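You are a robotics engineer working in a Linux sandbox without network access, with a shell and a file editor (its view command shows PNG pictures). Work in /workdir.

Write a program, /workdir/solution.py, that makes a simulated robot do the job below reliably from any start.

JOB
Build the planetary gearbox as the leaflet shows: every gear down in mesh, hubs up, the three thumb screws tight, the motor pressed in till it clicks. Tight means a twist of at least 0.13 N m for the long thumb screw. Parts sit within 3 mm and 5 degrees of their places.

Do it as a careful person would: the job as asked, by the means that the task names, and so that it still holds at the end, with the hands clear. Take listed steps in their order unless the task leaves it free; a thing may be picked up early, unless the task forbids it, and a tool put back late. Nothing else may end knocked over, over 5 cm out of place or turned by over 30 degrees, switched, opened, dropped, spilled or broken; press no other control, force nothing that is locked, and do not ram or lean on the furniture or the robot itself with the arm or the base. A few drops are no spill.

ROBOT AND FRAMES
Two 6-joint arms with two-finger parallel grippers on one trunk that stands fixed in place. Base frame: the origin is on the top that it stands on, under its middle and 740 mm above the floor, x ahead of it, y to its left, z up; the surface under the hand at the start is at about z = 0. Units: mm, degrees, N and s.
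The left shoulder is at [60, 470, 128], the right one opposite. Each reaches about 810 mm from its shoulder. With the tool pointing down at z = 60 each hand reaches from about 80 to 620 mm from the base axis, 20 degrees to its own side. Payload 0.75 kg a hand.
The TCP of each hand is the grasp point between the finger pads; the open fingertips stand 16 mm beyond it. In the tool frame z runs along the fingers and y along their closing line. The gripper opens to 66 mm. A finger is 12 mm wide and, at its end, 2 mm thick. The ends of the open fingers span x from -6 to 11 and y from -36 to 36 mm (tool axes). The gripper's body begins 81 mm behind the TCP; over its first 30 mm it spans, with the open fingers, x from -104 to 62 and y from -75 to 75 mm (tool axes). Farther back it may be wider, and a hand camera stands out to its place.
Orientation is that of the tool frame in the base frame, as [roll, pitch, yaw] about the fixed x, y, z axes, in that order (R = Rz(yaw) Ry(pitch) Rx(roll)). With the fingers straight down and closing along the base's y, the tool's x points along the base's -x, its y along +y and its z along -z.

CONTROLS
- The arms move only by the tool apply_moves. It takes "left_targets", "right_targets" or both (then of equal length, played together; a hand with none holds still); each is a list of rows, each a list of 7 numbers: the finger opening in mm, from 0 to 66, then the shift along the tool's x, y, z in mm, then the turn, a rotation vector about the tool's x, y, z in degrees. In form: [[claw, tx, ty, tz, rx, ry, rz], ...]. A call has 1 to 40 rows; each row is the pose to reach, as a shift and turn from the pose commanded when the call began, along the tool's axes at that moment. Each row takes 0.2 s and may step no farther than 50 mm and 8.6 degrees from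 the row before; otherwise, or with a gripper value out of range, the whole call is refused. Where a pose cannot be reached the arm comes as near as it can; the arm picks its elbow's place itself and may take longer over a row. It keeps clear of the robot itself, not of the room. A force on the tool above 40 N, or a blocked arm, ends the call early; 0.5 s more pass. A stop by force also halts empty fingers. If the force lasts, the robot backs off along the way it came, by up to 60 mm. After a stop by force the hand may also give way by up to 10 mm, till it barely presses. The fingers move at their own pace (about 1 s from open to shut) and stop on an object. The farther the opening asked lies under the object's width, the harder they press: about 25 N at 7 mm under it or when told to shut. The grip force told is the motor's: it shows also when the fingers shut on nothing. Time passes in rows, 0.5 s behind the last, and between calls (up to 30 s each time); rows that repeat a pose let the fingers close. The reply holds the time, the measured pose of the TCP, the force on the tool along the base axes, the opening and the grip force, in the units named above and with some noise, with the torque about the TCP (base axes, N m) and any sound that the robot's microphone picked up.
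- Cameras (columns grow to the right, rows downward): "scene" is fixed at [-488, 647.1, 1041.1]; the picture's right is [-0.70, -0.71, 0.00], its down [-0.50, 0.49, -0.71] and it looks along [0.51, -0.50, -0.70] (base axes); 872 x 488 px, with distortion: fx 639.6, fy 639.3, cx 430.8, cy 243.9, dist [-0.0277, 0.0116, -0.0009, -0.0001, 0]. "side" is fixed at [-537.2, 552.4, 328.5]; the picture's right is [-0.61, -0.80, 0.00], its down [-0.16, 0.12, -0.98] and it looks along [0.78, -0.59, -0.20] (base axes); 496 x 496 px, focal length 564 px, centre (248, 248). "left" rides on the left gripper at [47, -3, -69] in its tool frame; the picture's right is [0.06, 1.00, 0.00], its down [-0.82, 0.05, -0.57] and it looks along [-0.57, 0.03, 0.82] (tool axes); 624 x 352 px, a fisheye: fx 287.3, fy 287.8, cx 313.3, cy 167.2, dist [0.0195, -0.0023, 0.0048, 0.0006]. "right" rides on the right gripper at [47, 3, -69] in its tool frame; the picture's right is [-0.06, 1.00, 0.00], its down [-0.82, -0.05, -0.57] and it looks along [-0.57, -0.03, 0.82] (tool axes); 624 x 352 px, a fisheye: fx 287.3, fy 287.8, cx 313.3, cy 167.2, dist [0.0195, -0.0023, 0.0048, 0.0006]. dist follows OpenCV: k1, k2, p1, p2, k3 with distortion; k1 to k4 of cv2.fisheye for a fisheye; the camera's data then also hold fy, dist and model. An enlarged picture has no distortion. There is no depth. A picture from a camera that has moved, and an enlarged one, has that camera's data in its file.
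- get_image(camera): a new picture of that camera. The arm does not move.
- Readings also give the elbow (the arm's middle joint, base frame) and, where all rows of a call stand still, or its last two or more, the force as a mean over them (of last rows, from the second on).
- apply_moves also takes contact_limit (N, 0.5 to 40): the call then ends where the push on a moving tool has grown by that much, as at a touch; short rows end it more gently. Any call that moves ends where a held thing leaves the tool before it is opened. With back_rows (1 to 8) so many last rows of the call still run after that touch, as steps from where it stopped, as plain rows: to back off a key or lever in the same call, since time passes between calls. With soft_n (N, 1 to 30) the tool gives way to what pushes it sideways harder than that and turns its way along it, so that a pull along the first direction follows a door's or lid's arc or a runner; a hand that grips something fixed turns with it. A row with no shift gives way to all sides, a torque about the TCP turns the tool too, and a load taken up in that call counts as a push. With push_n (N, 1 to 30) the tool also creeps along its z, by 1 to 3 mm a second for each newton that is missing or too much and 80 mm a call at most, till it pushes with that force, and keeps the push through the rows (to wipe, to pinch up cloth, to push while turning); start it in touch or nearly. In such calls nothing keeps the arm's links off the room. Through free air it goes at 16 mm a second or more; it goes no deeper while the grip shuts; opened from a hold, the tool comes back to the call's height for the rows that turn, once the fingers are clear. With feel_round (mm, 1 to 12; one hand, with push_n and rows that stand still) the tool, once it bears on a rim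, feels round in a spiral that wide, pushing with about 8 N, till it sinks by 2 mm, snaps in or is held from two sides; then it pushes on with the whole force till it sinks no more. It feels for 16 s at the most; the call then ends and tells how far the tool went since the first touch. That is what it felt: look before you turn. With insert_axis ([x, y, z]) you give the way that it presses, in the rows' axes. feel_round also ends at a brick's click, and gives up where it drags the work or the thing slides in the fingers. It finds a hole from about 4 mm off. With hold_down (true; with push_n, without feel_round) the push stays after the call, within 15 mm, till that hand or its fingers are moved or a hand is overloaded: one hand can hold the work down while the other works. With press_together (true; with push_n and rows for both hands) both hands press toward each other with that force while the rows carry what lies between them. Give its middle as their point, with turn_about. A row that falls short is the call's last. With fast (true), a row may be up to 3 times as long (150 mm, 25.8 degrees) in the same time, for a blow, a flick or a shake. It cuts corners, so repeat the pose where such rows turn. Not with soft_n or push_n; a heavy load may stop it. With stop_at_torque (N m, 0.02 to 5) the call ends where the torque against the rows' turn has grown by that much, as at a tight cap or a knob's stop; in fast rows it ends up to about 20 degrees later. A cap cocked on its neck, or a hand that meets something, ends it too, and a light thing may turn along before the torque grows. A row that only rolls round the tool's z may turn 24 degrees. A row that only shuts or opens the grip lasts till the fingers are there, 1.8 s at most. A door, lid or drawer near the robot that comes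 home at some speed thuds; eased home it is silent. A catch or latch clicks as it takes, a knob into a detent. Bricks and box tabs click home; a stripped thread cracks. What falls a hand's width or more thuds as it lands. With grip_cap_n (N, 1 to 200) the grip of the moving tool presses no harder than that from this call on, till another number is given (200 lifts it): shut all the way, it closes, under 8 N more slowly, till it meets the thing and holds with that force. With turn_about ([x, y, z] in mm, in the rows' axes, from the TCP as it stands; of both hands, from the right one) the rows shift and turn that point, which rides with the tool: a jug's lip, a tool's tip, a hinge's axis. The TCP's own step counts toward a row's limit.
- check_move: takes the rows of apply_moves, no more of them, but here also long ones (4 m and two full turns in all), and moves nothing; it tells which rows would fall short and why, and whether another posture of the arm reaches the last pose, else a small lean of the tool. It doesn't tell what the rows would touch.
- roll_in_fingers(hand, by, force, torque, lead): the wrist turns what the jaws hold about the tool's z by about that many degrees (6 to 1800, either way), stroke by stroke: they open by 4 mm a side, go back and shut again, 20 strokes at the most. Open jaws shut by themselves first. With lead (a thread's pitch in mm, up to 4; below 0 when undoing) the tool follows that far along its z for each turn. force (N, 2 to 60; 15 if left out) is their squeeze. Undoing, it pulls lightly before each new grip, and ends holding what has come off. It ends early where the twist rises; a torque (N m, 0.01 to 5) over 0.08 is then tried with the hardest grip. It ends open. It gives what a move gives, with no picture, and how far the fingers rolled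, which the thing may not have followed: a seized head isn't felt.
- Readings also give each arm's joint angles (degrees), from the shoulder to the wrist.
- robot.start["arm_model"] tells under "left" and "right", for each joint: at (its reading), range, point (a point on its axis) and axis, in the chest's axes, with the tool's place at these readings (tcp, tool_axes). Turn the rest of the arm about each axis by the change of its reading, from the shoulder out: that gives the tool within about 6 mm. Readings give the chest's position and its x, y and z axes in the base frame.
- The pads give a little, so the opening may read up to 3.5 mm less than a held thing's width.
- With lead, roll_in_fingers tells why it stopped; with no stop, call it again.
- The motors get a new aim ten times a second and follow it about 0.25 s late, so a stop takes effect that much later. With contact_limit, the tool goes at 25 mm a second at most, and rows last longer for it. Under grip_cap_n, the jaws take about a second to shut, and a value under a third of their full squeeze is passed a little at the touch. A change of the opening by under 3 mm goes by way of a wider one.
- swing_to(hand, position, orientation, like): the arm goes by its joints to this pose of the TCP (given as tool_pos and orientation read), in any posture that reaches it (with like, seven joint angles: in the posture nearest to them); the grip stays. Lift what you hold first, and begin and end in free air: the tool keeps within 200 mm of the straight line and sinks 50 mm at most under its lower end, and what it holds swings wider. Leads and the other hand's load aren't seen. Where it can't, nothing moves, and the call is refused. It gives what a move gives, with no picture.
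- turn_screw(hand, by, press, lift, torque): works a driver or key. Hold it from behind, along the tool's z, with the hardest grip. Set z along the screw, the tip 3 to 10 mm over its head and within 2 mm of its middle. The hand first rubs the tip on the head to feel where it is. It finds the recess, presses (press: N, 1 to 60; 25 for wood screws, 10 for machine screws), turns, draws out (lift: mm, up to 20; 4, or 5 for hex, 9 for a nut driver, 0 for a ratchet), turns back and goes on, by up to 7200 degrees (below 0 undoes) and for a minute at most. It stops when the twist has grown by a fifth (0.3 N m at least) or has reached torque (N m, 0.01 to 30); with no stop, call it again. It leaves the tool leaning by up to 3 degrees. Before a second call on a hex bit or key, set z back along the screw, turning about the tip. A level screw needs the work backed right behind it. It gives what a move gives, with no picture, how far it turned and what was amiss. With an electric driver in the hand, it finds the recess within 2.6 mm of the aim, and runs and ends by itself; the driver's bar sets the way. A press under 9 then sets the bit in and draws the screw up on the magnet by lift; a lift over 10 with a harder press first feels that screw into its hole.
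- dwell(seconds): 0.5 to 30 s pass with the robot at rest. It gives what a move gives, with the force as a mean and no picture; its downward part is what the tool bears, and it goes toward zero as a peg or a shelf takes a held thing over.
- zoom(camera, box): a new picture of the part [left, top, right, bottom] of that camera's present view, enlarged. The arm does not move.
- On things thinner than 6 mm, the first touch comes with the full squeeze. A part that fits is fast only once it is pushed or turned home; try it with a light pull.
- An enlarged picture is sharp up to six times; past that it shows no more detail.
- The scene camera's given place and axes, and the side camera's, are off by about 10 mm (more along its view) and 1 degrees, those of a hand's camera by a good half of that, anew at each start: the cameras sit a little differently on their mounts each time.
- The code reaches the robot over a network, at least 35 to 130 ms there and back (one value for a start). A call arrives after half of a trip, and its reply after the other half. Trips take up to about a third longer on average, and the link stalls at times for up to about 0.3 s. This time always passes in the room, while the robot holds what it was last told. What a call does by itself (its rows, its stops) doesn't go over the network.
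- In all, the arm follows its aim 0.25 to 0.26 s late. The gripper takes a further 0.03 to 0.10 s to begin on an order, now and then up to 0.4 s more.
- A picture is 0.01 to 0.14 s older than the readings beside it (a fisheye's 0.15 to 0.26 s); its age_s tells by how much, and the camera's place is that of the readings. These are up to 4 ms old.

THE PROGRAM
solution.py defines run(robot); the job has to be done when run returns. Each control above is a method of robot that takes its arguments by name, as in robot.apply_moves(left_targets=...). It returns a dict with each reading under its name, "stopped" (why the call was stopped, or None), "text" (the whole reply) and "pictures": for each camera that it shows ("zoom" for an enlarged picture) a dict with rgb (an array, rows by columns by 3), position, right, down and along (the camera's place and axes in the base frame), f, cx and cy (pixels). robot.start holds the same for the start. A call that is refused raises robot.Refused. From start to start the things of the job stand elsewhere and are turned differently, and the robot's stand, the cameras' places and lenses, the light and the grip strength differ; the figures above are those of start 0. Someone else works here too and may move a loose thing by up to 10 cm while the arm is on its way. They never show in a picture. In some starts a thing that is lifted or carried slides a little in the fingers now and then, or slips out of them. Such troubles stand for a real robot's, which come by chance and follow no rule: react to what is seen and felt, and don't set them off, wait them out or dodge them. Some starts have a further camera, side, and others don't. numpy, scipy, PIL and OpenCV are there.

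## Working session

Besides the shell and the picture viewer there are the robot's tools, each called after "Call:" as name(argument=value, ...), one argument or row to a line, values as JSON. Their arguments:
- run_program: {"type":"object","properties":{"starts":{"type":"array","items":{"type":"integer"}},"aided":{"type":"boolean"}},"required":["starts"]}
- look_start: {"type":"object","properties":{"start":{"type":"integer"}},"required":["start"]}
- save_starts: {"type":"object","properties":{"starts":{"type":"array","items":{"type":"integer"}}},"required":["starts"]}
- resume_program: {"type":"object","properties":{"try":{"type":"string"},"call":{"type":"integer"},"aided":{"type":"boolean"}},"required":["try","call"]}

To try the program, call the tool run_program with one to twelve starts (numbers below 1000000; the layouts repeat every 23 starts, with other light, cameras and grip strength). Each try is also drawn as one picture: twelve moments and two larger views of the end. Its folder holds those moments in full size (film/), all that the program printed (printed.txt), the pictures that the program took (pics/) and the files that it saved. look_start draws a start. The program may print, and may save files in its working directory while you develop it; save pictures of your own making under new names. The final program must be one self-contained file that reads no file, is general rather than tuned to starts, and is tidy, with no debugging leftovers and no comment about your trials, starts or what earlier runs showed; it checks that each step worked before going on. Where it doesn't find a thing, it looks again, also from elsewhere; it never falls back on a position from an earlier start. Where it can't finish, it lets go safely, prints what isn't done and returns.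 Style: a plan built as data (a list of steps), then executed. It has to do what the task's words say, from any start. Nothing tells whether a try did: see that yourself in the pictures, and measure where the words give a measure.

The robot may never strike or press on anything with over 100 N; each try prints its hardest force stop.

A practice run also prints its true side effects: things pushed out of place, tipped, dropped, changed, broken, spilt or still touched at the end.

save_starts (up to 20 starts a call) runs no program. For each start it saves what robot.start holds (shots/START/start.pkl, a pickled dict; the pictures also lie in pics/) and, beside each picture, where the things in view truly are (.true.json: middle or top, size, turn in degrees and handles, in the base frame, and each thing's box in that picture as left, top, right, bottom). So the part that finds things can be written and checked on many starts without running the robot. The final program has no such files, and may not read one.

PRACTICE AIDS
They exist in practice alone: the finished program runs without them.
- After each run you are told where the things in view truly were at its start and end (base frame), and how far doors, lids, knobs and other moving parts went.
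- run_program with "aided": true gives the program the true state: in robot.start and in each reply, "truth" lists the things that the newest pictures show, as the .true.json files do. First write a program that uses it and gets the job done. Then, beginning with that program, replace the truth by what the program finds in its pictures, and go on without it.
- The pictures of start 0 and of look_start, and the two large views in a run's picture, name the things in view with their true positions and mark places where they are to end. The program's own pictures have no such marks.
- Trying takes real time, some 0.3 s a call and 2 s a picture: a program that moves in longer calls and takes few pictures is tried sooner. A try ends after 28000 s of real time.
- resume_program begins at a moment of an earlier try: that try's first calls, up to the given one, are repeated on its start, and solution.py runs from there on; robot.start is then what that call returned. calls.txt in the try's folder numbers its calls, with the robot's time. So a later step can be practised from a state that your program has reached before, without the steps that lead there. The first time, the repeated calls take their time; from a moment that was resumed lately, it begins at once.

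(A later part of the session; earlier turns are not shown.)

```bash
cd /workdir; cat src/10_shape.py src/20_models.py
```

```text
# ---------------------------------------------------------------- wire models

class Shape:
    """The edges of a part as points with tangents, and the simple solids that hide what lies behind them."""

    def __init__(self, spacing, period=0.0, colour=None):
        self.spacing, self.period, self.colour = spacing, period, colour
        self.points, self.tangents, self.paint = np.zeros((0, 3)), np.zeros((0, 3)), np.zeros((0, 3))
        self.posts, self.tubes, self.blocks, self.corners, self.folds = [], [], [], [], np.zeros((0, 4, 3))

    def add(self, points, tangents):
        self.points, self.tangents = np.vstack([self.points, points]), np.vstack([self.tangents, tangents])

    def circle(self, r, z, at=(0, 0), arc=(0, 360)):
        span = math.radians(arc[1] - arc[0])
        n = max(round(r * span / self.spacing), math.ceil(2.5 * span))
        a = math.radians(arc[0]) + span * (np.arange(n) + 0.5) / n
        self.add(np.c_[at[0] + r * np.cos(a), at[1] + r * np.sin(a), np.full(n, z)],
                  np.c_[-np.sin(a), np.cos(a), np.zeros(n)])

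    def line(self, a, b):
        a, b = np.array(a, float), np.array(b, float)
        n = max(1, round(norm(b - a) / self.spacing))
        self.add(a + np.outer((np.arange(n) + 0.5) / n, b - a), np.tile((b - a) / norm(b - a), (n, 1)))

    def outline(self, corners, z):
        for a, b in zip(corners, [*corners[1:], corners[0]]):
            self.line([*a, z], [*b, z])

    def tube(self, r, z0, z1, bore=0.0, at=(0, 0), sides=True):
        self.tubes.append((*at, bore, r, z0, z1))
        if sides:
            self.posts.append((*at, r, z0 + 0.6, z1 - 0.6))

    def block(self, corners):
        planes = ConvexHull(corners).equations
        self.corners.append(corners)
        self.blocks.append(planes[np.unique(planes.round(4), axis=0, return_index=True)[1]])

    def solid(self, corners, keep):
        """A block whose edges show only where they form its outline; keep says which points of them count."""
        self.block(corners)
        hull = ConvexHull(corners)
        for face, neighbours, plane in zip(hull.simplices, hull.neighbors, hull.equations[:, :3]):
            for k, other in enumerate(hull.equations[neighbours, :3]):
                if plane @ other < 0.9999 and tuple(plane) < tuple(other):
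                    edge = Shape(self.spacing)
                    edge.line(*hull.points[np.delete(face, k)])
                    folds = [[[p, t, plane, other]] for p, t in zip(edge.points, edge.tangents) if keep(p)]
                    self.folds = np.vstack([self.folds, *folds])

    def prism(self, corners, z0, z1):
        self.block([[*c, z] for c in corners for z in (z0, z1)])

    def box(self, x0, x1, half, z0, z1):
        corners = [(x0, -half), (x1, -half), (x1, half), (x0, half)]
        self.prism(corners, z0, z1)
        self.outline(corners, z0)
        self.outline(corners, z1)

    def painted(self, r, z, at=(0, 0), n=12):
        """Marks a ring of spots that show the part's colour."""
        self.paint = np.vstack([self.paint, [[*np.add(at, polar(r, 360 * (i + 0.5) / n)), z] for i in range(n)]])

    def edges(self, eye):
        """All edge points and their tangents, with the flanks of the round posts as seen from the eye."""
        facing = np.einsum("nk,nfk->nf", eye - self.folds[:, 0], self.folds[:, 2:]) > 0
        outline = self.folds[facing[:, 0] != facing[:, 1]]
        points, tangents = [self.points, outline[:, 0]], [self.tangents, outline[:, 1]]
        for x, y, r, z0, z1 in self.posts:
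            away = math.hypot(eye[0] - x, eye[1] - y)
            n = max(1, round((z1 - z0) / self.spacing / 1.5))
            for side in (-1, 1):
                a = math.atan2(eye[1] - y, eye[0] - x) + side * math.acos(min(1.0, r / away))
                points.append(np.c_[np.full(n, x + r * math.cos(a)), np.full(n, y + r * math.sin(a)),
                                    z0 + (z1 - z0) * (np.arange(n) + 0.5) / n])
                tangents.append(np.tile([0, 0, 1.0], (n, 1)))
        return np.vstack(points), np.vstack(tangents)

    def hides(self, points, eye, margin):
        """Which points the solids, grown by the margin, hide from the eye."""
        ray = eye - points
        ray[np.abs(ray) < 1e-9] = 1e-9
        hidden = np.zeros(len(points), bool)
        if self.tubes:
            x, y, bore, r, z0, z1 = np.array(self.tubes).T[:, :, None]
            ta, tb = (z0 - margin - points[:, 2]) / ray[:, 2], (z1 + margin - points[:, 2]) / ray[:, 2]
            t0, t1 = np.maximum(np.minimum(ta, tb), 0), np.minimum(np.maximum(ta, tb), 1)
            px, py, dx, dy = points[:, 0] - x, points[:, 1] - y, ray[:, 0], ray[:, 1]
            nearest = np.clip(-(px * dx + py * dy) / (dx * dx + dy * dy), t0, t1)
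            least, first, last = (np.hypot(px + t * dx, py + t * dy) for t in (nearest, t0, t1))
            in_wall = (bore == 0) | (np.maximum(first, last) > bore - margin)
            hidden |= ((t0 < t1) & (least < r + margin) & in_wall).any(0)
        for planes in self.blocks:
            gap, rate = points @ planes[:, :3].T + planes[:, 3] - margin, ray @ planes[:, :3].T
            t = -gap / np.where(np.abs(rate) < 1e-9, 1e-9, rate)
            enter = np.where(rate < -1e-9, t, 0).max(1).clip(0)
            hidden |= enter < np.where(rate >= -1e-9, t, 1).min(1).clip(None, 1)
        return hidden

    def depth(self, points):
        """How deep the deepest point lies in the solids; below zero, about how far the nearest is from them."""
        depths = [-(points @ planes[:, :3].T + planes[:, 3]).max(1) for planes in self.blocks]
        for x, y, bore, r, z0, z1 in self.tubes:
            away, z = np.hypot(points[:, 0] - x, points[:, 1] - y), points[:, 2]
            depths.append(np.min([r - away, away - (bore or -r), z - z0, z1 - z], axis=0))
        return np.max(depths)

    def room_to(self, other, T):
        """The room between this shape and another that has the pose T in its frame."""
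        return -max(self.depth(carry(T, other.points)), other.depth(carry(inv(T), self.points)))

    def span(self, T):
        """The heights of its lowest and its highest point at that pose."""
        heights = carry(T, self.points)[:, 2]
        return heights.min(), heights.max()


# ---------------------------------------------------------------- the parts (origin at the foot, z up)

THIRDS = (0, 120, 240)
LEGS = [polar(48, a) for a in THIRDS]
PINS = [polar(24, a + 60) for a in THIRDS]
DOWN = pose(np.diag([-1.0, 1.0, -1.0]))
TIP, WRIST = np.array([2.5, 0.0, 16.0]), np.array([0.0, 0.0, -200.0])
BITE = 3.5          # how far the fingertips reach past the point that they hold
BOARD = 9.0         # the height of the boards that the parts lie on


def hue_band(middle, half, least_saturation):
    return lambda hue, saturation, value: ((np.abs(wrap(hue - middle)) < half) & (saturation > least_saturation)
                                           & (value > 0.05))


COLOURS = {"blue": hue_band(218, 22, 0.45), "green": hue_band(130, 35, 0.33), "orange": hue_band(24, 11, 0.55),
           "yellow": hue_band(51, 14, 0.38), "red": hue_band(2, 13, 0.5),
           "dark": lambda hue, saturation, value: (value < 0.42) & (saturation < 0.4)}


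def tips_at(x, y, z, yaw=0.0, lean=0.0):
    """The tool's pose with the fingers down and their tips at that point; a lean turns the camera's view downward."""
    return flat(x, y, z, yaw) @ pose(turn([0, math.radians(lean), 0])) @ DOWN @ pose(p=-TIP)


def turned(degrees, points):
    return [tuple(carry(flat(yaw=degrees), [x, y, 0])[:2]) for x, y in points]


def square(half, cut=0.0):
    corner = [(half, half - cut), (half - cut, half)] if cut else [(half, half)]
    return [p for a in range(0, 360, 90) for p in turned(a, corner)]


def stand_shape():
    s = Shape(2.0, 360)
    for side in (-1, 1):
        s.line([side * 64.9, -65, 12.55], [side * 64.9, 65, 12.55])
        s.line([-60, side * 69.85, 12.55], [60, side * 69.85, 12.55])
    s.prism([(x, y) for x in (-64.9, 64.9) for y in (-69.85, 69.85)], 0, 12.55)
    s.circle(56.75, 34.75)
    s.tube(56.75, 31, 34.75, bore=7.9, sides=False)
    s.spacing = 1.2
    for r, z in ((18.73, 40), (18.73, 34.75), (14.15, 39.7), (14.15, 36.65), (7.93, 36.65)):
        s.circle(r, z)
    s.tube(18.73, 34.75, 39.2, bore=14.15, sides=False)
    s.spacing = 0.8
    for at in LEGS:
        s.circle(5.3, 34.75, at)
    return s


def bearing_shape():
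    s = Shape(1.0)
    for r, z in ((14, 7.54), (13.46, 8), (11.92, 8), (8.01, 8), (6.47, 8), (5.93, 7.54), (14, 0.5)):
        s.circle(r, z)
    s.tube(14, 0, 7.54, bore=5.93)
    return s


def add_teeth(s):
    """The twelve teeth at the foot of a gear."""
    s.tube(9.6, 0.5, 8.53, sides=False)
    s.painted(8.6, 8.6)
    s.painted(7, 0)
    tooth = [[r, side * w, z] for r, w in ((9, 1.56), (11.83, 1.38), (13.6, 0.44)) for side in (-1, 1) for z in (1.85, 6.83)]
    for a in range(0, 360, 30):
        ridge = carry(flat(yaw=a), [[9.7, -0.8, 8.53], [13.2, 0, 8.53], [9.7, 0.8, 8.53]])
        for start, end in zip(ridge, [*ridge[1:], carry(flat(yaw=30), ridge[0])]):
            s.line(start, end)
        s.circle(9.6, 0.5, arc=(a + 9, a + 21))
        s.solid(np.vstack([carry(flat(yaw=a), tooth), ridge]), lambda p: norm(p[:2]) > 10 and p[2] < 7.9)


def carrier_shape(top, colour):
    s = Shape(1.2, 120, colour)
    for z in (top, top - 5.4):
        s.circle(28.89, z)
        s.painted(18, z)
    s.tube(28.89, top - 5.4, top, sides=False)
    s.spacing = 0.6
    for at, height in [(at, 15.4) for at in PINS] + [((0, 0), 8.4)]:
        s.circle(2.1, top + height, at)
        s.circle(3.0, top + height - 1.38, at)
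        s.tube(3.0, top, top + height - 1.38, at=at)
    return s


def blue_shape():
    s = carrier_shape(32.6, "blue")
    for r, z in ((4.95, 0), (5.9, 0.9), (8.2, 26.2)):
        s.circle(r, z)
    s.tube(5.9, 0.9, 27.2)
    return s


def green_shape():
    s = carrier_shape(24.6, "green")
    s.tube(7.5, 8.53, 19.2)
    s.circle(3.2, 0)
    add_teeth(s)
    return s


def ring_shape():
    s = Shape(1.3, 120, "orange")
    s.tube(42.49, 19.6, 28, bore=36, sides=False)
    s.painted(40.4, 28, n=24)
    for a, at in zip(THIRDS, LEGS):
        s.circle(42.49, 28, arc=(a + 8, a + 112))
        s.circle(42.49, 19.6, arc=(a + 8, a + 112))
        s.circle(7.93, 28, at, arc=(a - 135, a + 135))
        s.circle(6.01, 28, at)
        s.circle(5.18, 27.33, at)
        s.circle(7.93, 3.2, at)
        s.tube(7.93, 3.2, 27, at=at)
    for a in range(5, 360, 10):
        s.circle(38.25, 28, arc=(a - 2, a + 2))
    return s


def gear_shape(height, mouth, bore, colour):
    s = Shape(0.6, 30, colour)
    for r, z in ((7.5, height - 0.5), (7.5, 8.53), (mouth, height), (bore, height + 0.9 * (bore - mouth) - 0.2)):
        s.circle(r, z)
    s.tube(7.5, 8.53, height - 0.5, bore=bore)
    s.painted(5.8, height)
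    s.circle(3.2, 0)
    add_teeth(s)
    return s


def lid_shape():
    s = Shape(1.5, 360)
    edge = [p for a in THIRDS for p in turned(a, [(53, -6.83), (56.15, -2.95), (56.15, 2.95), (53, 6.83), polar(37.1, 60)])]
    s.outline(edge, 34.57)
    s.outline(edge, 27.22)
    s.prism(edge, 27.22, 34.57)
    for half, z in ((24.36, 45), (22.5, 45), (21.3, 43.77), (24.36, 34.57), (21.3, 34.57)):
        s.outline(square(half), z)
    for a in range(0, 360, 90):
        s.prism(turned(a, [(x, y) for x in (21.3, 24.36) for y in (-24.36, 24.36)]), 34.57, 43.77)
    s.spacing = 1.0
    s.circle(11.39, 34.57)
    for at in LEGS:
        s.circle(3.28, 34.57, at)
        s.circle(8, 3, at)
        s.tube(8, 3, 27.22, at=at)
    return s


def screw_shape():
    s = Shape(0.6, 360 / 28, "dark")
    a = np.arange(112) * math.pi / 56
    r, rate = 8.76 + 0.27 * np.cos(28 * a), -0.27 * 28 * np.sin(28 * a)
    tangents = np.c_[rate * np.cos(a) - r * np.sin(a), rate * np.sin(a) + r * np.cos(a), 0 * a]
    for z in (107, 95):
        s.add(np.c_[r * np.cos(a), r * np.sin(a), 0 * a + z], tangents / norm(tangents, axis=1, keepdims=True))
    s.tube(8.5, 95, 107, sides=False)
    s.posts.append((0, 0, 9.0, 96, 106))
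    s.painted(8.6, 101, n=24)
    s.tube(3.0, 0.6, 90)
    s.spacing = 0.2
    s.circle(3.0, 0.6)
    s.spacing = 1.2
    return s


def motor_shape():
    s = Shape(1.2, 90, "dark")
    for z in (39.6, 31.75, 8.1, 0):
        s.outline(square(21, 4.4), z)
    for half, cut, z0, z1 in ((21, 4.4, 0, 8.1), (20.8, 5.5, 8.1, 31.75), (21, 4.4, 31.75, 39.6)):
        s.solid([[*corner, z] for corner in square(half, cut) for z in (z0, z1)], lambda p: z0 + 0.1 < p[2] < z1 - 0.1)
    s.paint = np.array([[*corner, z] for corner in square(20.9, 7) for z in (12, 20, 28)])
    s.spacing = 0.7
    s.circle(4.38, 39.6)
    for at in square(15.5):
        s.circle(2.7, 39.6, at)
    for r, z0, z1 in ((11, -2, 0), (2.5, -22.5, -2)):
        s.circle(r, z0)
        s.tube(r, z0, z1, sides=r < 5)
    return s


@functools.lru_cache(maxsize=64)
def finger_shape(opening):
    """The two fingers, in the tool's frame."""
    s = Shape(1.2)
    for side in (-1, 1):
        def spot(x, y, z, slope=(0, 0), back=0):
            return [x + slope[0] * back, side * (opening / 2 + y + slope[1] * back), z - back]
        near, outer, far, notch = (8.33, 0.05, 16.2), (8.33, 1.77, 16.2), (-1.49, -0.08, 15.9), (2.02, 1.88, -1.34)
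        s.line(spot(*near), spot(*far))
        for corner, slope, back in ((outer, (0.198, 0.444), 35), (far, (-0.364, 0.102), 45),
                                    (notch, (0.184, 0.108), 12), (notch, (-0.36, 0.1), 20)):
            s.line(spot(*corner), spot(*corner, slope, back))
        rails = ((near, (0.198, 0.102)), (outer, (0.198, 0.444)), (far, (-0.364, 0.102)), ((-1.49, 1.7, 15.9), (-0.364, 0.444)))
        s.block([spot(*corner, slope, back) for corner, slope in rails for back in (0, 75)])
    return s


def body_shape():
    """The gripper behind its fingers, in the tool's frame and a little too large: rail, camera, bracket and wrist."""
    s = Shape(10.0)
    for box in ((-40, 32, 80, -100, -66), (30, 66, 16, -100, -70), (-116, -40, 28, -140, -85), (-45, 45, 45, -245, -100)):
        s.box(*box)
    return s


BODY = body_shape()


@functools.lru_cache
def holder_shape(radius, foot, top):
    s = Shape(2.0)
    s.circle(radius, foot)
    s.circle(radius, top)
    s.tube(radius, foot, top)
    return s


def top_view(circles=(), corners=(), colour=None, paint=0.0):
    """The outline by which a part is first spotted from above."""
    s = Shape(2.0, 90 if corners else 0, colour)
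    for r in circles:
        s.circle(r, 0)
    if corners:
        s.outline(corners, 0)
    if colour:
        s.painted(paint, 0)
    return s


@dataclass
class Hold:
    """A way to hold a part: across its axis, or across a wall or a leg that stands away from it."""
    width: float
    z: float                    # of the fingertips over the foot, when they point down
    away: float = 0.0
    angles: range = range(0, 360, 15)
    sides: tuple = (0,)

    @property
    def wide(self):
        """The opening with which the fingers come and go."""
        return min(66.0, self.width + 14)

    def grips(self, lean):
        """The tool's poses in the part's frame."""
        return [tips_at(*polar(self.away, a), self.z + BITE, a + side, lean) @ flat(z=BITE)
                for a in self.angles for side in self.sides]


@dataclass(eq=False)
class Kind:
    """What is known of a kind of part."""
    name: str
    count: int
    shape: Shape
    outline: Shape
    level: float                # of the outline, over the foot
    radius: float
    height: float
    sure: float                 # the least score of a fit by which it counts as found
    holds: tuple = ()           # the usual one first
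    leans: tuple = (0, 10, -10, 20)     # of a hand that can put it into its seat, the usual one first
    below: float = 0.0          # how far it reaches under its origin
    rests: float = 8.0          # the usual height of its origin over the table
    holder: tuple = ()          # the radius, foot and top of the tube or peg that keeps it upright
    lies: float = 0.0           # its tilt where it lies without that

    @property
    def middle(self):
        return np.array([0, 0, (self.height - self.below) / 2])

    @property
    def size(self):
        return norm(self.shape.points - self.middle, axis=1).max()

    @property
    def draw(self):
        """How far it must be lifted to come off its holder."""
        return self.holder[2] + self.below if self.holder else 0.0


TEETH = Hold(27.2, 1.0)
LEG = Hold(16, 10, 48, range(0, 360, 120), (0, 180))
BLUE_PIN, GREEN_PIN = (Hold(6, top + 6, 24, range(60, 360, 120), tuple(range(0, 360, 30))) for top in (32.6, 24.6))
WIDE_LEANS = (0, 10, -10, 20, 30, 40, 50, 60)

STAND = Kind("stand", 1, stand_shape(), top_view((56.75, 18.7)), 34.75, 95, 40, 0.35, rests=0)
BEARING = Kind("bearing", 1, bearing_shape(), top_view((13.8, 12, 8, 6.2)), 8, 14, 8, 0.4, (Hold(28, 4.4),))
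BLUE = Kind("blue carrier", 1, blue_shape(), top_view((28.9,), colour="blue", paint=15), 32.6, 29, 48, 0.48,
            (Hold(57.8, 25), BLUE_PIN), WIDE_LEANS, holder=(12, 0, 26), lies=48)
GREEN = Kind("green carrier", 1, green_shape(), top_view((28.9,), colour="green", paint=15), 24.6, 29, 40, 0.48,
             (Hold(57.8, 19.6), GREEN_PIN), holder=(3, 0, 8), lies=50)
RING = Kind("ring gear", 2, ring_shape(), top_view((42.5,), colour="orange", paint=40), 28, 56, 28, 0.48,
            (Hold(8.5, 20.5, 38.3, range(60, 360, 120), (-90, 90)), LEG))
PLANET = Kind("planet gear", 6, gear_shape(17.5, 3.6, 3.2, "yellow"), top_view((7.45, 3.15), colour="yellow", paint=5.5),
              17.5, 13.6, 17.5, 0.38, (Hold(15, 10.8), TEETH))
SUN = Kind("sun gear", 1, gear_shape(30.3, 4.18, 2.71, "red"), top_view((7.45, 4), colour="red", paint=5.5),
           30.3, 13.6, 30.3, 0.38, (Hold(15, 20), TEETH))
LID = Kind("lid", 1, lid_shape(), top_view((11.4,), square(23.5)), 45, 56, 45, 0.45,
           (Hold(48.7, 36.5, angles=range(0, 360, 90)), LEG))
SCREW = Kind("thumb screw", 3, screw_shape(), top_view((8.8,)), 107, 9, 107, 0.4, (Hold(17.8, 93.8),), (-25, 50, 60, 70),
             rests=9, holder=(7.3, 0, 45), lies=86)
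MOTOR = Kind("motor", 1, motor_shape(), top_view((4.4,), square(21, 4.4)), 39.6, 27, 39.6, 0.5,
             (Hold(42, 27, angles=range(0, 360, 90)),), WIDE_LEANS, below=22.5, rests=35, holder=(15, -26, 0), lies=90)
LOOSE = (BLUE, GREEN, RING, PLANET, SUN, LID, MOTOR, SCREW, BEARING)
```

```bash
cd /workdir; cat dev/x_drop.py dev/x_rand.py dev/heap2.py dev/mkwide.py dev/sub.py; cat dev/srch2.py
```

```text
# practice only: lets chosen parts fall on their way, to try the recovery
DROPS = dict(globals().get("DROPS", {}))
_insert = Builder.insert
def insert(self, arm, seat):
    index = next(i for i, step in enumerate(FULL) if step[2] is seat)
    if index in DROPS:
        (dx, dy, dz), lean = DROPS.pop(index)
        shut, T = arm.opening, arm.place()
        goal = pose(p=(dx, dy, dz)) @ T @ pose(turn([0, math.radians(lean), 0]))
        arm.move(raised(T, dz)); arm.move(goal, rest=2)
        log("DROP", seat.kind.name, ypr(arm.held.place()))
        arm.grip(66, rest=3); arm.move(raised(arm.place(), 40)); arm.grip(shut, rest=3)
        raise Trouble("dropped for practice")
    return _insert(self, arm, seat)
Builder.insert = insert
traced(Cell, "admit", lambda cell, out, arm, kind, fit, doubt, *more: f"{kind.name} missing {cell.missing(kind)} " + (ypr(cell.loose[-1].place()) + f" tilt {tilt_of(cell.loose[-1].place()):.0f} span {np.round(kind.shape.span(cell.loose[-1].place()), 1)}" if cell.loose else ""))
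_search = View.search
def search(self, shape, guesses, size, others):
    t0 = time.process_time(); fit = _search(self, shape, guesses, size, others)
    log(f"      search: {fit.score:.2f} n{fit.count} paint {self.painted_share(shape, fit.T, others):.1f} {time.process_time() - t0:.1f}s")
    os.makedirs("ov", exist_ok=True); cv2.imwrite(f"ov/{DEV['call']:04d}_search.jpg", overlay(self, shape, fit.T, others))
    return fit
View.search = search
_heaps = Plan.heaps
def heaps(self, *a):
    out = _heaps(self, *a); log("      heaps", a, np.round(out, 2).tolist()); return out
Plan.heaps = heaps
_set_down = Builder.set_down
def set_down(self, arm):
    part = arm.held; _set_down(self, arm); log("  set down at", ypr(part.place()), f"tilt {tilt_of(part.place()):.0f} lean {lean_of(arm.place()):.0f} cpu {time.process_time():.0f}")
Builder.set_down = set_down
_identify = Cell.identify
def identify(self, kind, x, y, level):
    log(f"    identify {kind.name} at {x:.0f} {y:.0f} {level:.0f}")
    return _identify(self, kind, x, y, level)
Cell.identify = identify


# practice only: lets parts fall on their way to the gearbox, to try the recovery
WORD = {BEARING: "bearing", BLUE: "blue", RING: "ring gear", PLANET: "planet gear", GREEN: "green", SUN: "sun", LID: "lid", SCREW: "screw", MOTOR: "motor"}
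ODDS = globals().get("ODDS") or {2: 0.6, 3: 0.15, 5: 0.3, 7: 0.4, 12: 0.2, 13: 0.3, 15: 0.5, 16: 0.3, 20: 1.0}
_note = note
def note(name, k, reply):
    _note(name, k, reply)
    if name == "zoom" and DEV.get("word"):
        for t in reply.get("truth") or []:
            if DEV["word"] in t["name"] and (t.get("tilt", 0) > 3 or DEV["word"] not in ("planet gear", "screw", "ring gear")):
                text = f"TRUTH {t['name']} {t.get('centre')} tilt {t.get('tilt')} z {t.get('foot_top_z')}"
                if DEV.get("truth") != text:
                    log("     ", text)
                DEV["truth"] = text
_insert2 = Builder.insert
def insert(self, arm, seat):
    index = next(i for i, step in enumerate(FULL) if step[2] is seat)
    if "rng" not in DEV:
        DEV["rng"] = np.random.default_rng(int(abs(sum(arm.robot.start["left_tool_pos"]) * 1000)) + globals().get("SEED", 0))
        DEV["drops"] = [i for i, p in ODDS.items() if DEV["rng"].random() < p]
        log("PLANNED drops", DEV["drops"])
    if index in DEV["drops"]:
        DEV["drops"].remove(index); rng = DEV["rng"]
        shut, T, S = arm.opening, arm.place(), self.stand.place()
        way = (S - T)[:3, 3] * (1, 1, 0)
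        way = way * rng.uniform(0.15, 1) * max(0.3, 1 - 125 / norm(way))
        goal = pose(p=way) @ T @ pose(turn([0, math.radians(rng.uniform(-25, 20)), 0]))
        with contextlib.suppress(Trouble):
            self.travel(arm, raised(goal, max(self.clear_height(arm, goal) - goal[2, 3], 0)), rest=2)
        log("===== TUMBLE", seat.kind.name, "real", round(time.time() - DEV["t0"]))
        log("DROP", seat.kind.name, ypr(arm.held.place()))
        DEV["word"], DEV["fell"] = WORD[seat.kind], index
        arm.grip(66, rest=3); arm.move(raised(arm.place(), 30)); arm.grip(shut, rest=3)
        arm.width = min(arm.width, arm.opening)
        raise Trouble("dropped for practice")
    if DEV.get("fell") == index:
        log("RESULT good", seat.kind.name, f"lean {lean_of(inv(arm.held.local)):.0f}")
        DEV["word"] = None
    return _insert2(self, arm, seat)
Builder.insert = insert
exec(open('/workdir/dev/eng.py').read())
R_=[r for r in pickle.load(open('/tmp/wides2.pkl','rb')) if r['kind'].startswith(sys.argv[1])][::int(sys.argv[2])]
ims=[]
for r in R_[:20]:
    kind=KINDS[r['kind']]; view=View(r['pic']); cam=r['camera']
    known=[carry(T,KINDS[k].shape.points) for k,T in r['things']]+[carry(T,holder_shape(*KINDS[k].holder).points) for k,T in r['holders']]
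    known+=[carry(r['tool'],c) for c in finger_shape(66).corners]
    plan=Plan(view,cam,BOARD+10,known); im=np.ascontiguousarray(r['pic']['rgb'][...,::-1])
    for colour,size,col in ((None,kind.radius,(0,0,255)),(kind.shape.colour,min(kind.radius,16),(0,255,0))):
        H=plan.heaps(colour,size,14); fell=r['fell']
        H=[h for h in H if h[1]<r['front']+20 and norm(np.abs(h[1:])-(60,470))>125 and norm(h[1:])>60]
        H=sorted(H,key=lambda h:-h[0]/(100+norm(h[1:]-fell[:2])))[:4]
        for i,(s,x,y) in enumerate(H):
            p=view.project(carry(inv(cam),[x,y,19])).astype(int); cv2.circle(im,tuple(p),26-5*i,col,3 if i==0 else 1); cv2.putText(im,f'{i}:{s:.2f}',tuple(p+(20,20 if colour else -10)),0,.7,col,2)
    cv2.putText(im,f"{r['run']}:{r['call']}",(5,30),0,1,(0,255,255),2); ims.append(cv2.resize(im,(380,380),interpolation=cv2.INTER_AREA))
sheet(ims,'view/m1.png',5)
"""collects the wide pictures of the hunts, with what was known then, into /tmp/wides2.pkl"""
import sys,types,re,glob,pickle,numpy as np
exec(open('/workdir/dev/eng.py').read())
out=[]
for run in sorted(glob.glob('/workdir/runs/028_start*')):
    mod=types.ModuleType('sol'); sys.modules['sol']=mod; exec(compile(open(run+'/solution.py').read(),'s','exec'),mod.__dict__)
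    L=open(run+'/log.txt').read().split('\n'); C=None; V={v['call']:v for v in pickle.load(open(run+'/views.pkl','rb'))}
    index=None; drop=None
    for i,l in enumerate(L):
        m=re.match(r'\[(\d+) ',l)
        if not m: continue
        n=int(m[1])
        m=re.search(r'===== (\d+) ',l)
        if m: index=int(m[1]); drop=None
        m=re.search(r'DROP ([a-z ]+) \[(.*?)\]',l)
        if m: drop=dict(kind=m[1],fell=np.array(m[2].split(),float),count=0,i=i)
        if 'set down at' in l or 'inspect width' in l: drop=None
        if drop and 'heaps' in l and drop['count']<4:
            drop['count']+=1; C=C or calls(run)
            cell=mod.load_state(glob.glob(f'{run}/state_{index:02d}_*.pkl')[0],None)[0]
            same=[p for p in cell.loose if p.kind.name==drop['kind']]; part=min(same,key=lambda p:norm(p.place()[:2,3]-cell.stand.place()[:2,3]))
            things=[(p.kind.name,p.place()) for p in cell.built+cell.loose if p is not part]
            holders=[(k.name,T) for k,T in cell.homes if k.holder]
            truth=next((np.array(re.search(r'\[(.*?)\]',x.split('TRUTH')[1])[1].replace(',',' ').split(),float) for x in L[drop['i']:drop['i']+150] if 'TRUTH' in x and int(x.split()[0][1:])>=n-1),None)
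            out.append(dict(run=run[-3:],call=n,kind=drop['kind'],fell=drop['fell'],pic=pic(C[n]),camera=V[n]['camera'],tool=V[n]['tool'],things=things,holders=holders,front=cell.front,truth=truth))
pickle.dump(out,open('/tmp/wides2.pkl','wb'))
for r in out: print(r['run'],r['call'],r['kind'],r['fell'][:2],r['truth'])
def sub(p,*pairs):
    p='/workdir/'+p; s=open(p).read()
    for a,b in pairs:
        assert s.count(a)==1,(p,a,s.count(a)); s=s.replace(a,b)
    open(p,'w').write(s)
"""srch2.py kind [first count]: the search on the collected pictures"""
exec(open('/workdir/dev/eng.py').read())
exec(open('/workdir/src/60_cell.py').read())
W={'bearing':'bearing','blue':'blue','green':'green','ring':'ring gear','planet':'planet gear','sun':'sun','lid':'lid','thumb':'screw','motor':'motor'}
R_=[r for r in pickle.load(open('/tmp/hunts.pkl','rb')) if r['kind'].startswith(sys.argv[1])]; a=int(sys.argv[2]) if len(sys.argv)>2 else 0; R_=R_[a::int(sys.argv[3]) if len(sys.argv)>3 else 1]; ims=[]
for r in R_:
    p=dict(r['pic']); p['rgb']=cv2.imdecode(p['rgb'],1); view=View(p); kind=KINDS[r['kind']]; cam=r['camera']; back=inv(cam)
    others=[(finger_shape(round(r['width'])),back@r['tool'],1.5)]
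    ray=cam[:3,:3]@view.ray(view.size/2); foot=cam[:3,3]+ray*(BOARD/2-cam[2,3])/ray[2]
    t1=time.time(); guesses=[back@resting(kind.shape,R,kind.middle,foot,ray) for R in orientations(kind.shape.period)]
    fit=view.search(kind.shape,guesses,kind.size,others); T=cam@fit.T; mid=carry(T,kind.middle)
    tr=[t for t in r['truth'] if W[kind.name.split()[0]] in t['name']]; t=min(tr,key=lambda t:norm(mid-t['centre'])) if tr else None
    print(r['id'],'%.2f n%d tilt %.0f low %.0f'%(fit.score,fit.count,tilt_of(T),kind.shape.span(T)[0]),f"| true d {norm(mid-t['centre']):.0f} tilt {t['tilt']} off {norm(foot[:2]-t['centre'][:2]):.0f}" if t else '','%.1fs'%(time.time()-t1),flush=True)
    im=cv2.resize(overlay(view,[(kind.shape,fit.T,others)],sc=1),(312,312),interpolation=cv2.INTER_AREA); cv2.putText(im,f"{r['id']} {fit.score:.2f}",(5,20),0,.6,(0,0,255),2); ims.append(im)
sheet(ims,os.environ.get('IMG','view/m1.png'),6)
```

```bash
cd /workdir; cat dev/eng.py dev/tail.py dev/x_steps.py dev/ovs.py; ls runs | tail -15
```

```text
import pickle,glob,sys,time,json,os,types
for f in sorted(glob.glob('/workdir/src/[0-5]*.py')): exec(open(f).read())
np.set_printoptions(precision=2,suppress=True,linewidth=200)
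campose=camera_pose
KINDS={k.name:k for k in (STAND,*LOOSE)}
def overlay(v,items,sc=1.5,gam=.7):
    im=cv2.resize((255*(v.rgb/v.rgb.max())**gam).astype('uint8')[...,::-1],None,fx=sc,fy=sc,interpolation=cv2.INTER_CUBIC)
    for shape,T,others in items:
        _,P,t=v.samples(shape,T,others)
        if len(P)<2: continue
        px,n,_=v.normals(T,P,t); off,w=v.candidates(px,n,3); g=(w*np.exp(-.5*off**2)).max(1)
        for p,gg in zip((px+.5)*sc-.5,g): cv2.circle(im,(int(p[0]*8),int(p[1]*8)),8,(0,255,0) if gg>.35 else (255,0,255),-1,cv2.LINE_AA,3)
    return im
def sheet(ims,name,cols=3):
    h=max(i.shape[0] for i in ims); w=max(i.shape[1] for i in ims)
    ims=[cv2.copyMakeBorder(i,0,h-i.shape[0],0,w-i.shape[1],cv2.BORDER_CONSTANT) for i in ims]
    while len(ims)%cols: ims.append(np.zeros_like(ims[0]))
    cv2.imwrite(name,np.vstack([np.hstack(ims[i:i+cols]) for i in range(0,len(ims),cols)]))
def calls(run):
    """call number -> (name, arguments, reply)"""
    f=open(run+'/calls.pkl','rb'); _,n,start=pickle.load(f); out={n:('start',{},start)}
    while True:
        try: c=pickle.load(f)
        except (EOFError,pickle.UnpicklingError): return out
        if not isinstance(c[2],str): n+=1; out[n]=c
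def pic(c):
    p=dict(next(iter(c[2]['pictures'].values()))); p['rgb']=cv2.imdecode(p['rgb'],1); return p


# ================================================================ development harness
import os, pickle, sys, time, traceback
np.set_printoptions(precision=2, suppress=True, linewidth=200)
DEV = dict(call=0, t=0.0, log=None, overlay=False, n=0, truth=None)


def log(*a):
    if DEV["log"] is None:
        DEV["log"] = open("log.txt", "w")
    print(f"[{DEV['call']} {DEV['t']:.0f}s]", *a, file=DEV["log"], flush=True)


class Recorder:
    def __init__(self, robot, first=0):
        self.robot, self.start, self.Refused = robot, robot.start, robot.Refused
        self.file = open("calls.pkl", "wb")
        DEV["call"] = first
        pickle.dump(("start", first, dict(robot.start)), self.file)

    def __getattr__(self, name):
        def call(**k):
            try:
                reply = getattr(self.robot, name)(**k)
            except self.Refused as e:
                log("REFUSED", name, e)
                pickle.dump((name, k, str(e)), self.file); self.file.flush()
                raise
            DEV["call"] += 1
            DEV["t"] = reply.get("t", DEV["t"])
            slim = dict(reply)
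            slim["pictures"] = {c: {**p, "rgb": cv2.imencode(".png", p["rgb"], [cv2.IMWRITE_PNG_COMPRESSION, 1])[1]} for c, p in reply.get("pictures", {}).items()}
            pickle.dump((name, k, slim), self.file); self.file.flush()
            note(name, k, reply)
            return reply
        return call


def note(name, k, reply):
    odd = {key: v for key, v in reply.items() if not key.startswith(("left_", "right_", "chest")) and key not in ("text", "t", "pictures", "truth") and v and "allow a turn" not in key}
    if odd and name not in ("zoom",):
        log("   *", name, str(odd)[:500])


class Dumper(pickle.Pickler):
    def persistent_id(self, obj):
        if type(obj).__name__ in ("Recorder", "Replay"):
            return "robot"
        if isinstance(obj, (type, Kind)) or callable(obj):
            for name, value in globals().items():
                if value is obj and (isinstance(obj, Kind) or getattr(obj, "__module__", None) == Kind.__module__):
                    return name


def load_state(path, robot):
    class Loader(pickle.Unpickler):
        def persistent_load(self, name):
            return robot if name == "robot" else globals()[name]
    return Loader(open(path, "rb")).load()


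def save_state(cell, index):
    with open(f"state_{index:02d}_{DEV['call']}.pkl", "wb") as f:
        Dumper(f).dump((cell, index, DEV["call"]))


def ypr(T):
    return f"{T[:3, 3]} yaw {yaw_of(T):.1f} tilt {np.degrees(turn_vector(flat(yaw=-yaw_of(T))[:3, :3] @ T[:3, :3]))[:2]}"


def overlay(v, shape, T, others, sc=1.0, gam=.7):
    im = cv2.resize((255 * (v.rgb / v.rgb.max()) ** gam).astype('uint8')[..., ::-1], None, fx=sc, fy=sc, interpolation=cv2.INTER_CUBIC)
    _, P, t = v.samples(shape, T, others)
    if len(P) > 1:
        px, n, _ = v.normals(T, P, t); off, w = v.candidates(px, n, 3); g = (w * np.exp(-.5 * off ** 2)).max(1)
        for p, gg in zip((px + .5) * sc - .5, g):
            cv2.circle(im, (int(p[0] * 8), int(p[1] * 8)), 8, (0, 255, 0) if gg > .35 else (255, 0, 255), -1, cv2.LINE_AA, 3)
    return im


_locate = View.locate
def locate(self, shape, T, covariance, others=()):
    t0 = time.process_time()
    fit = _locate(self, shape, T, covariance, others)
    name = next((k.name for k in (STAND, *LOOSE) if k.shape is shape), "fingers")
    d = untwist(inv(T) @ fit.T)
    log(f"      fit {name}: {fit.score:.2f} n{fit.count} paint {self.painted_share(shape, fit.T, others):.1f} d {d[:3]} {np.degrees(d[3:])} "
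        f"chi {math.sqrt(d @ np.linalg.solve(covariance, d)):.1f} f{self.f:.0f} {time.process_time() - t0:.1f}s")
    if DEV["overlay"] is True or DEV["overlay"] and DEV["overlay"][0] <= DEV["call"] <= DEV["overlay"][1]:
        os.makedirs("ov", exist_ok=True); DEV["n"] += 1
        cv2.imwrite(f"ov/{DEV['call']:04d}_{DEV['n']:03d}_{name.split()[0]}.jpg", overlay(self, shape, fit.T, others))
    return fit
View.locate = locate


def traced(cls, name, after=None):
    plain = getattr(cls, name)
    def call(self, *a, **k):
        try:
            out = plain(self, *a, **k)
        except Trouble as e:
            if DEV.get("trouble") is not e:
                log("  TROUBLE in", name, ":", e)
            DEV["trouble"] = e
            raise
        if after:
            log(" ", name, after(self, out, *a, **k))
        return out
    setattr(cls, name, call)


def force(arm):
    return np.array(arm.reply.get(arm.side + "_mean force", arm.reply[arm.side + "_contact_force"]))

traced(Arm, "arrive", lambda arm, out, goal, *a, **k: f"  miss {arm.miss(goal)} turn {np.degrees(turn_vector(arm.place()[:3, :3] @ goal[:3, :3].T))} F {force(arm)}")
traced(Arm, "sink", lambda arm, out, depth, *a, **k: f"{depth:.1f} tips {carry(arm.place(), TIP)} F {force(arm)}")
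traced(Arm, "grip", lambda arm, out, *a, **k: f"{a} width {arm.width} force {arm.reply[arm.side + '_grip_force']} tips {carry(arm.place(), TIP)} F {force(arm)}")
traced(Arm, "roll_to", lambda arm, out, *a, **k: f"{a} {out} q6 {math.degrees(arm.chain.q[5]):.1f} axis {carry(arm.place(), (0, 0, 16))} F {force(arm)} T {arm.reply[arm.side + '_torque'][2]} w {arm.width} g {arm.reply[arm.side + '_grip_force']}")
traced(Arm, "press", lambda arm, out, *a, **k: f"{a} tips {carry(arm.place(), TIP)} F {force(arm)}")
traced(Builder, "see_screw", lambda b, out, arm, screw: f"head in tool {carry(inv(arm.place()) @ screw.place(), (0, 0, 107))} in lid {b.belief.between(b.last(LID), screw)[0][:3, 3]}")
for _name in ("pick", "insert", "tighten", "press_home", "fit_part", "look_at_work", "find", "find_work", "set_down", "survey", "scan"):
    traced(Builder, _name)
traced(Builder, "choose_grip", lambda b, out, arm, part, seat: f"w {out[0].width} lean in part {lean_of(out[1]):.0f} take {carry(part.place() @ out[1], TIP)} facing {facing_of(part.place() @ out[1]):.0f} lean {lean_of(part.place() @ out[1]):.0f} put facing {out[2]} cpu {time.process_time():.1f}")
traced(Builder, "recover", lambda b, out, seat: out)
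traced(Builder, "sits", lambda b, out, *a: out)
traced(Cell, "travel", lambda cell, out, arm, goal, *a, **k: f"{arm.side} to {carry(goal, TIP)} yaw {yaw_of(goal @ DOWN):.0f} miss {arm.miss(goal)}")
traced(Cell, "survey", lambda cell, out, _: "".join(f"\n      {p.kind.name} {ypr(p.place())}" for p in cell.built + cell.loose))
traced(Cell, "gauge_camera", lambda cell, out, arm: f"{untwist(inv(arm.mount) @ arm.camera.local) * [1, 1, 1, 57.3, 57.3, 57.3]}")
traced(Cell, "gauge_arm", lambda cell, out, arm: f"{np.degrees(arm.chain.errors)} cam {untwist(inv(arm.mount) @ arm.camera.local) * [1, 1, 1, 57.3, 57.3, 57.3]} stand {ypr(cell.stand.place())}")


VIEWS = []
_picture = Arm.picture
def picture(self, *a, **k):
    view = _picture(self, *a, **k)
    view.record = dict(call=DEV["call"], side=self.side, camera=self.camera.place(), tool=self.place(), width=self.width, fits=[],
                       held=self.held.kind.name if self.held else None)
    VIEWS.append(view.record)
    return view
Arm.picture = picture

_observe = Cell.observe
def observe(self, arm, view, part, *a, **k):
    seen = _observe(self, arm, view, part, *a, **k)
    names = {id(kind.shape): kind.name for kind in (STAND, *LOOSE)}
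    view.record["fits"].append(dict(kind=part.kind.name, slot=part.slots.start, seen=seen, held=part is arm.held, built=part in self.built,
                                    T=inv(arm.camera.place()) @ part.place(), camera=arm.camera.place(), stand=self.stand.place() if self.stand else None,
                                    others=[(names.get(id(o[0]), "other"), *o[1:]) for o in self.screens(arm, part.place(), part)]))
    return seen
Cell.observe = observe


def finish():
    pickle.dump(VIEWS, open("views.pkl", "wb"))

_offset = Builder.offset
def offset(self, part, seat):
    out = _offset(self, part, seat)
    text = f"{part.kind.name} {out[0]} tilt {out[1]:.1f} turn {wrap(yaw_of(self.belief.between(self.last(seat.on), part)[0]) - yaw_of(self.poses_in(seat)[0]), seat.kind.shape.period or 1):.1f}"
    if DEV.get("offset") != text:
        log("  offset", text)
    DEV["offset"] = text
    return out
Builder.offset = offset
traced(Builder, "inspect", lambda b, out, arm: f"width {arm.width} tips in part {carry(inv(arm.held.local), TIP)} {ypr(DOWN @ arm.held.local)}")
traced(Builder, "resight", lambda b, out, arm, part: ypr(part.place()))
plain_run, plain_carry_out, plain_init = run, Builder.carry_out, Builder.__init__
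FULL = list(PLAN)
def carry_out(cell, act, seat):
    index = next(i for i, step in enumerate(FULL) if step[1] is act and step[2] is seat)
    save_state(cell, index)
    log("=====", index, FULL[index][0], "real", round(time.time() - DEV["t0"]))
    try:
        return plain_carry_out(cell, act, seat)
    except Exception:
        log(traceback.format_exc())
        raise
Builder.carry_out = carry_out


def run(robot):
    DEV["t0"] = time.time()
    resume, first = globals().get("RESUME"), 0
    robot = Recorder(robot, int(resume.split("_")[-1][:-4]) if resume else 0)
    if resume:
        cell, first, _ = load_state(resume, robot)
        first = globals().get("FIRST", first)
        cell.__dict__.update(globals().get("PATCH", {}))
        Builder.__init__ = lambda self, robot: self.__dict__.update(cell.__dict__)
    PLAN[:] = [step for i, step in enumerate(FULL) if first <= i < globals().get("LAST", 99) and i not in globals().get("SKIP", ())]
    try:
        plain_run(robot)
    finally:
        finish()
    log("END real", round(time.time() - DEV["t0"]))
    print("cpu", round(time.process_time()))
import sys,cv2,numpy as np
ims=[]
for a in sys.argv[2:]:
    s,n=a.split(':'); im=cv2.imread(f'/workdir/runs/{sys.argv[1]}_start{s}/ov/{int(n):04d}_search.jpg'); im=cv2.resize(im,(468,468),interpolation=cv2.INTER_AREA); cv2.putText(im,a,(5,20),0,.6,(0,255,255),2); ims.append(im)
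while len(ims)%4: ims.append(0*ims[0])
cv2.imwrite('/workdir/view/m1.png',np.vstack([np.hstack(ims[i:i+4]) for i in range(0,len(ims),4)]))
027_start7
027_start8
027_start9
028_start100
028_start101
028_start102
028_start103
028_start104
028_start105
028_start106
028_start107
028_start108
028_start109
028_start110
028_start111
```

```bash
cd /workdir; grep -n "=====" runs/028_start110/log.txt | head -20; awk '/===== 7 /,/===== 8 /' runs/028_start110/log.txt | grep -v "arrive\|travel" | cut -c1-190 | tail -32
```

```text
1:[0 0s] ===== 0 finding the stand and the parts real 0
129:[65 134s] ===== 1 the bearing into the stand real 315
166:[93 182s] ===== 2 the blue carrier into the bearing real 416
219:[136 227s] ===== 3 the lower ring gear onto the stand real 521
260:[165 273s] ===== 4 planet gear 1 onto the blue carrier real 627
306:[195 324s] ===== 5 planet gear 2 onto the blue carrier real 736
348:[222 366s] ===== 6 planet gear 3 onto the blue carrier real 829
393:[252 414s] ===== 7 the green carrier between the planets real 957
439:[280 461s] ===== 8 the upper ring gear onto the lower real 1054
497:[308 506s] ===== 9 planet gear 4 onto the green carrier real 1172
921:[500 830s] ===== 10 planet gear 5 onto the green carrier real 1999
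978:[525 870s] ===== 11 planet gear 6 onto the green carrier real 2092
1043:[554 919s] ===== 12 the sun gear between the planets real 2211
1137:[602 1001s] ===== 13 the lid onto the ring gears real 2400
[259 428s]       fit green carrier: 0.68 n485 paint 1.0 d [ 0.03 -0.05  0.08] [-0.01 -0.02  0.02] chi 0.2 f766 0.3s
[259 428s]   resight [ 45.03 233.3    9.17] yaw 0.1 tilt [-0.06  0.01]
[261 433s]    * apply_moves {'stopped': 'stopped in row 7 (left hand): the force on the tool passed its limit at 40 N (the readings are from after the stop); the commanded pose is now the me
[261 433s]   recover False
[263 433s]   choose_grip w 57.8 lean in part 0 take [ 45.03 233.32  28.77] facing 15 lean 0 put facing -47.02939601664172 cpu 62.2
[264 434s]    * apply_moves {'stops so far': '1, the hardest at 40 N'}
[265 435s]    * apply_moves {'stops so far': '1, the hardest at 40 N'}
[266 436s]    * swing_to {'stops so far': '1, the hardest at 40 N'}
[267 438s]    * apply_moves {'stops so far': '1, the hardest at 40 N'}
[268 438s]       fit green carrier: 0.65 n472 paint 1.0 d [-0.05 -0.84  0.28] [-0.04  0.04 -0.77] chi 0.9 f878 0.4s
[268 438s]   resight [ 45.04 232.67   9.32] yaw -0.6 tilt [-0.07  0.04]
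[269 441s]    * apply_moves {'stops so far': '1, the hardest at 40 N'}
[270 441s]       fit green carrier: 0.65 n489 paint 1.0 d [-0.21  0.05 -0.1 ] [ 0.01 -0.03 -0.01] chi 0.3 f762 0.3s
[270 441s]   resight [ 44.82 232.72   9.26] yaw -0.6 tilt [-0.06  0.02]
[271 444s]    * apply_moves {'stops so far': '1, the hardest at 40 N'}
[272 446s]    * apply_moves {'stops so far': '1, the hardest at 40 N'}
[273 448s]    * apply_moves {'stops so far': '1, the hardest at 40 N'}
[274 449s]    * apply_moves {'stops so far': '1, the hardest at 40 N'}
[274 449s]   grip (45.8,) width 56.2 force 29.4 tips [ 44.38 233.12  28.16] F [-0.49  0.09  3.85]
[275 451s]    * apply_moves {'stops so far': '1, the hardest at 40 N'}
[276 451s]       fit green carrier: 0.65 n460 paint 1.0 d [0.28 0.53 0.25] [-0.17 -0.14  0.08] chi 0.9 f687 0.3s
[276 451s]   inspect width 56.2 tips in part [-0.7  -0.21 18.68] [ -1.65  -0.04 -34.67] yaw -15.0 tilt [-0.08 -0.41]
[277 457s]    * apply_moves {'stopped': 'stopped in row 23 (left hand): the held thing left the tool; the commanded pose is now the measured one', 'stops so far': '1, the hardest at 40 N', '
[278 458s]    * apply_moves {'stops so far': '1, the hardest at 40 N'}
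[278 458s]   grip (63.8,) width 64.0 force 0.0 tips [134.59  -6.14  88.95] F [-0.44  2.69 -2.21]
[279 461s]    * apply_moves {'stops so far': '1, the hardest at 40 N'}
[279 461s]   offset green carrier [ 1.44  0.75 17.97] tilt 0.7 turn 0.1
[280 461s]       fit green carrier: 0.37 n464 paint 1.0 d [-0.48 -0.19  0.33] [-0.02  0.24  6.28] chi 4.1 f1106 0.4s
[280 461s]   offset green carrier [0.09 0.32 0.22] tilt 0.2 turn 6.1
[280 461s]   sits True
[280 461s]   recover True
[280 461s] ===== 8 the upper ring gear onto the lower real 1054
```

```bash
cd /workdir; sed -n 393,412p runs/028_start110/log.txt | cut -c1-260; echo; sed -n 439,470p runs/028_start110/log.txt | grep -v "stops so far" | cut -c1-170
```

```text
[252 414s] ===== 7 the green carrier between the planets real 957
[253 420s]   travel right to [ 200. -320.  205.] yaw 0 miss [-0.   -0.29 -1.83]
[255 420s]   choose_grip w 57.8 lean in part 0 take [ 44.64 232.06  28.45] facing -15 lean 0 put facing 42.97552046533555 cpu 61.1
[256 425s]   travel left to [ 44.64 232.06  70.9 ] yaw -15 miss [-0.2   2.65 -2.18]
[257 425s]       fit green carrier: 0.67 n462 paint 1.0 d [0.32 1.89 0.21] [ 0.14  0.03 -0.06] chi 1.2 f868 0.3s
[257 425s]   resight [ 45.   233.35   9.11] yaw 0.1 tilt [-0.05  0.02]
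[258 428s]   arrive   miss [-0.41 -0.04  0.16] turn [-0.02  0.14  0.09] F [-0.47 -1.    2.31]
[259 428s]       fit green carrier: 0.68 n485 paint 1.0 d [ 0.03 -0.05  0.08] [-0.01 -0.02  0.02] chi 0.2 f766 0.3s
[259 428s]   resight [ 45.03 233.3    9.17] yaw 0.1 tilt [-0.06  0.01]
[260 431s]   arrive   miss [ 0.02 -7.27  8.3 ] turn [-1.91  0.31  0.12] F [ 0.73  6.13 26.18]
[261 433s]    * apply_moves {'stopped': 'stopped in row 7 (left hand): the force on the tool passed its limit at 40 N (the readings are from after the stop); the commanded pose is now the measured one', 'stops so far': '1, the hardest at 40 N', 'stopped in row
[261 433s]   TROUBLE in arrive : the left arm did not get through: stopped in row 7 (left hand): the force on the tool passed its limit at 40 N (the readings are from after the stop); the commanded pose is now the measured one
[261 433s]   recover False
[263 433s]   choose_grip w 57.8 lean in part 0 take [ 45.03 233.32  28.77] facing 15 lean 0 put facing -47.02939601664172 cpu 62.2
[264 434s]    * apply_moves {'stops so far': '1, the hardest at 40 N'}
[265 435s]    * apply_moves {'stops so far': '1, the hardest at 40 N'}
[266 436s]    * swing_to {'stops so far': '1, the hardest at 40 N'}
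[267 438s]    * apply_moves {'stops so far': '1, the hardest at 40 N'}
[267 438s]   travel left to [ 45.03 233.32  71.19] yaw 15 miss [-0.15 -1.13 -0.31]
[268 438s]       fit green carrier: 0.65 n472 paint 1.0 d [-0.05 -0.84  0.28] [-0.04  0.04 -0.77] chi 0.9 f878 0.4s

[280 461s] ===== 8 the upper ring gear onto the lower real 1054
[282 461s]   choose_grip w 8.5 lean in part 0 take [191.71 343.97  29.62] facing -30 lean 0 put facing -29.733800492751627 cpu 64.2
[285 471s]   travel left to [191.71 343.97  59.19] yaw -30 miss [-0.86  0.1   2.12]
[286 471s]       fit ring gear: 0.74 n484 paint 0.8 d [ 0.07 -0.3   0.05] [-0.17  0.08 -0.08] chi 0.5 f440 0.2s
[286 471s]   resight [172.81 310.54   9.17] yaw 0.1 tilt [-0.19  0.01]
[287 474s]   arrive   miss [ 0.52 -0.12 -0.49] turn [-0.29 -0.3   0.01] F [ 0.54 -0.83  2.38]
[288 474s]       fit ring gear: 0.74 n474 paint 0.8 d [-0.13 -0.06  0.06] [ 0.02  0.01 -0.01] chi 0.2 f379 0.2s
[288 474s]   resight [172.71 310.48   9.22] yaw 0.0 tilt [-0.18  0.02]
[289 476s]   arrive   miss [ 0.61 -0.82 -0.08] turn [-0.05  0.01  0.09] F [ 0.98 -1.62  1.5 ]
[290 478s]   arrive   miss [0.47 0.37 1.73] turn [ 0.13 -0.08 -0.2 ] F [ 0.74 -0.53  2.1 ]
[291 480s]   arrive   miss [ 0.91 -1.33  1.62] turn [-0.1 -0.3 -0. ] F [ 0.2  -0.54  2.3 ]
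[292 482s]   arrive   miss [ 0.5  -0.17  0.73] turn [0.09 0.05 0.2 ] F [ 0.5  -0.73  2.34]
[293 484s]   grip (-3.5,) width 7.3 force 29.0 tips [192.1  343.28  29.93] F [ 0.43 -1.08  4.08]
[295 485s]       fit ring gear: 0.74 n384 paint 0.8 d [-0.66  0.09  0.18] [-0.09  0.15 -1.47] chi 0.9 f379 0.2s
[295 485s]   inspect width 7.0 tips in part [19.18 33.1  20.74] [ -3.6  -38.16 -36.88] yaw 28.3 tilt [ 0.09 -0.27]
[296 493s]   travel left to [154.68  22.67  90.  ] yaw -28 miss [-0.24  0.73 -3.34]
[297 493s]       fit ring gear: 0.70 n386 paint 0.9 d [-0.13  0.21  0.09] [ 0.17  0.04 -0.32] chi 0.8 f379 0.0s
[297 493s]   inspect width 7.0 tips in part [19.11 33.07 20.62] [ -3.8  -38.05 -36.84] yaw 28.0 tilt [ 0.26 -0.24]
[298 493s]       fit green carrier: 0.36 n360 paint 1.0 d [-0.11  0.   -0.02] [-0.01  0.19  2.56] chi 1.4 f377 0.4s
[298 493s]       fit ring gear: 0.66 n117 paint 1.0 d [0.34 0.23 0.04] [ 0.09 -0.   -0.1 ] chi 0.7 f377 0.0s
[298 493s]       fit stand: 0.75 n160 paint 1.0 d [-0.19  0.46  0.34] [ 0.05 -0.02  0.05] chi 1.9 f377 0.0s
```

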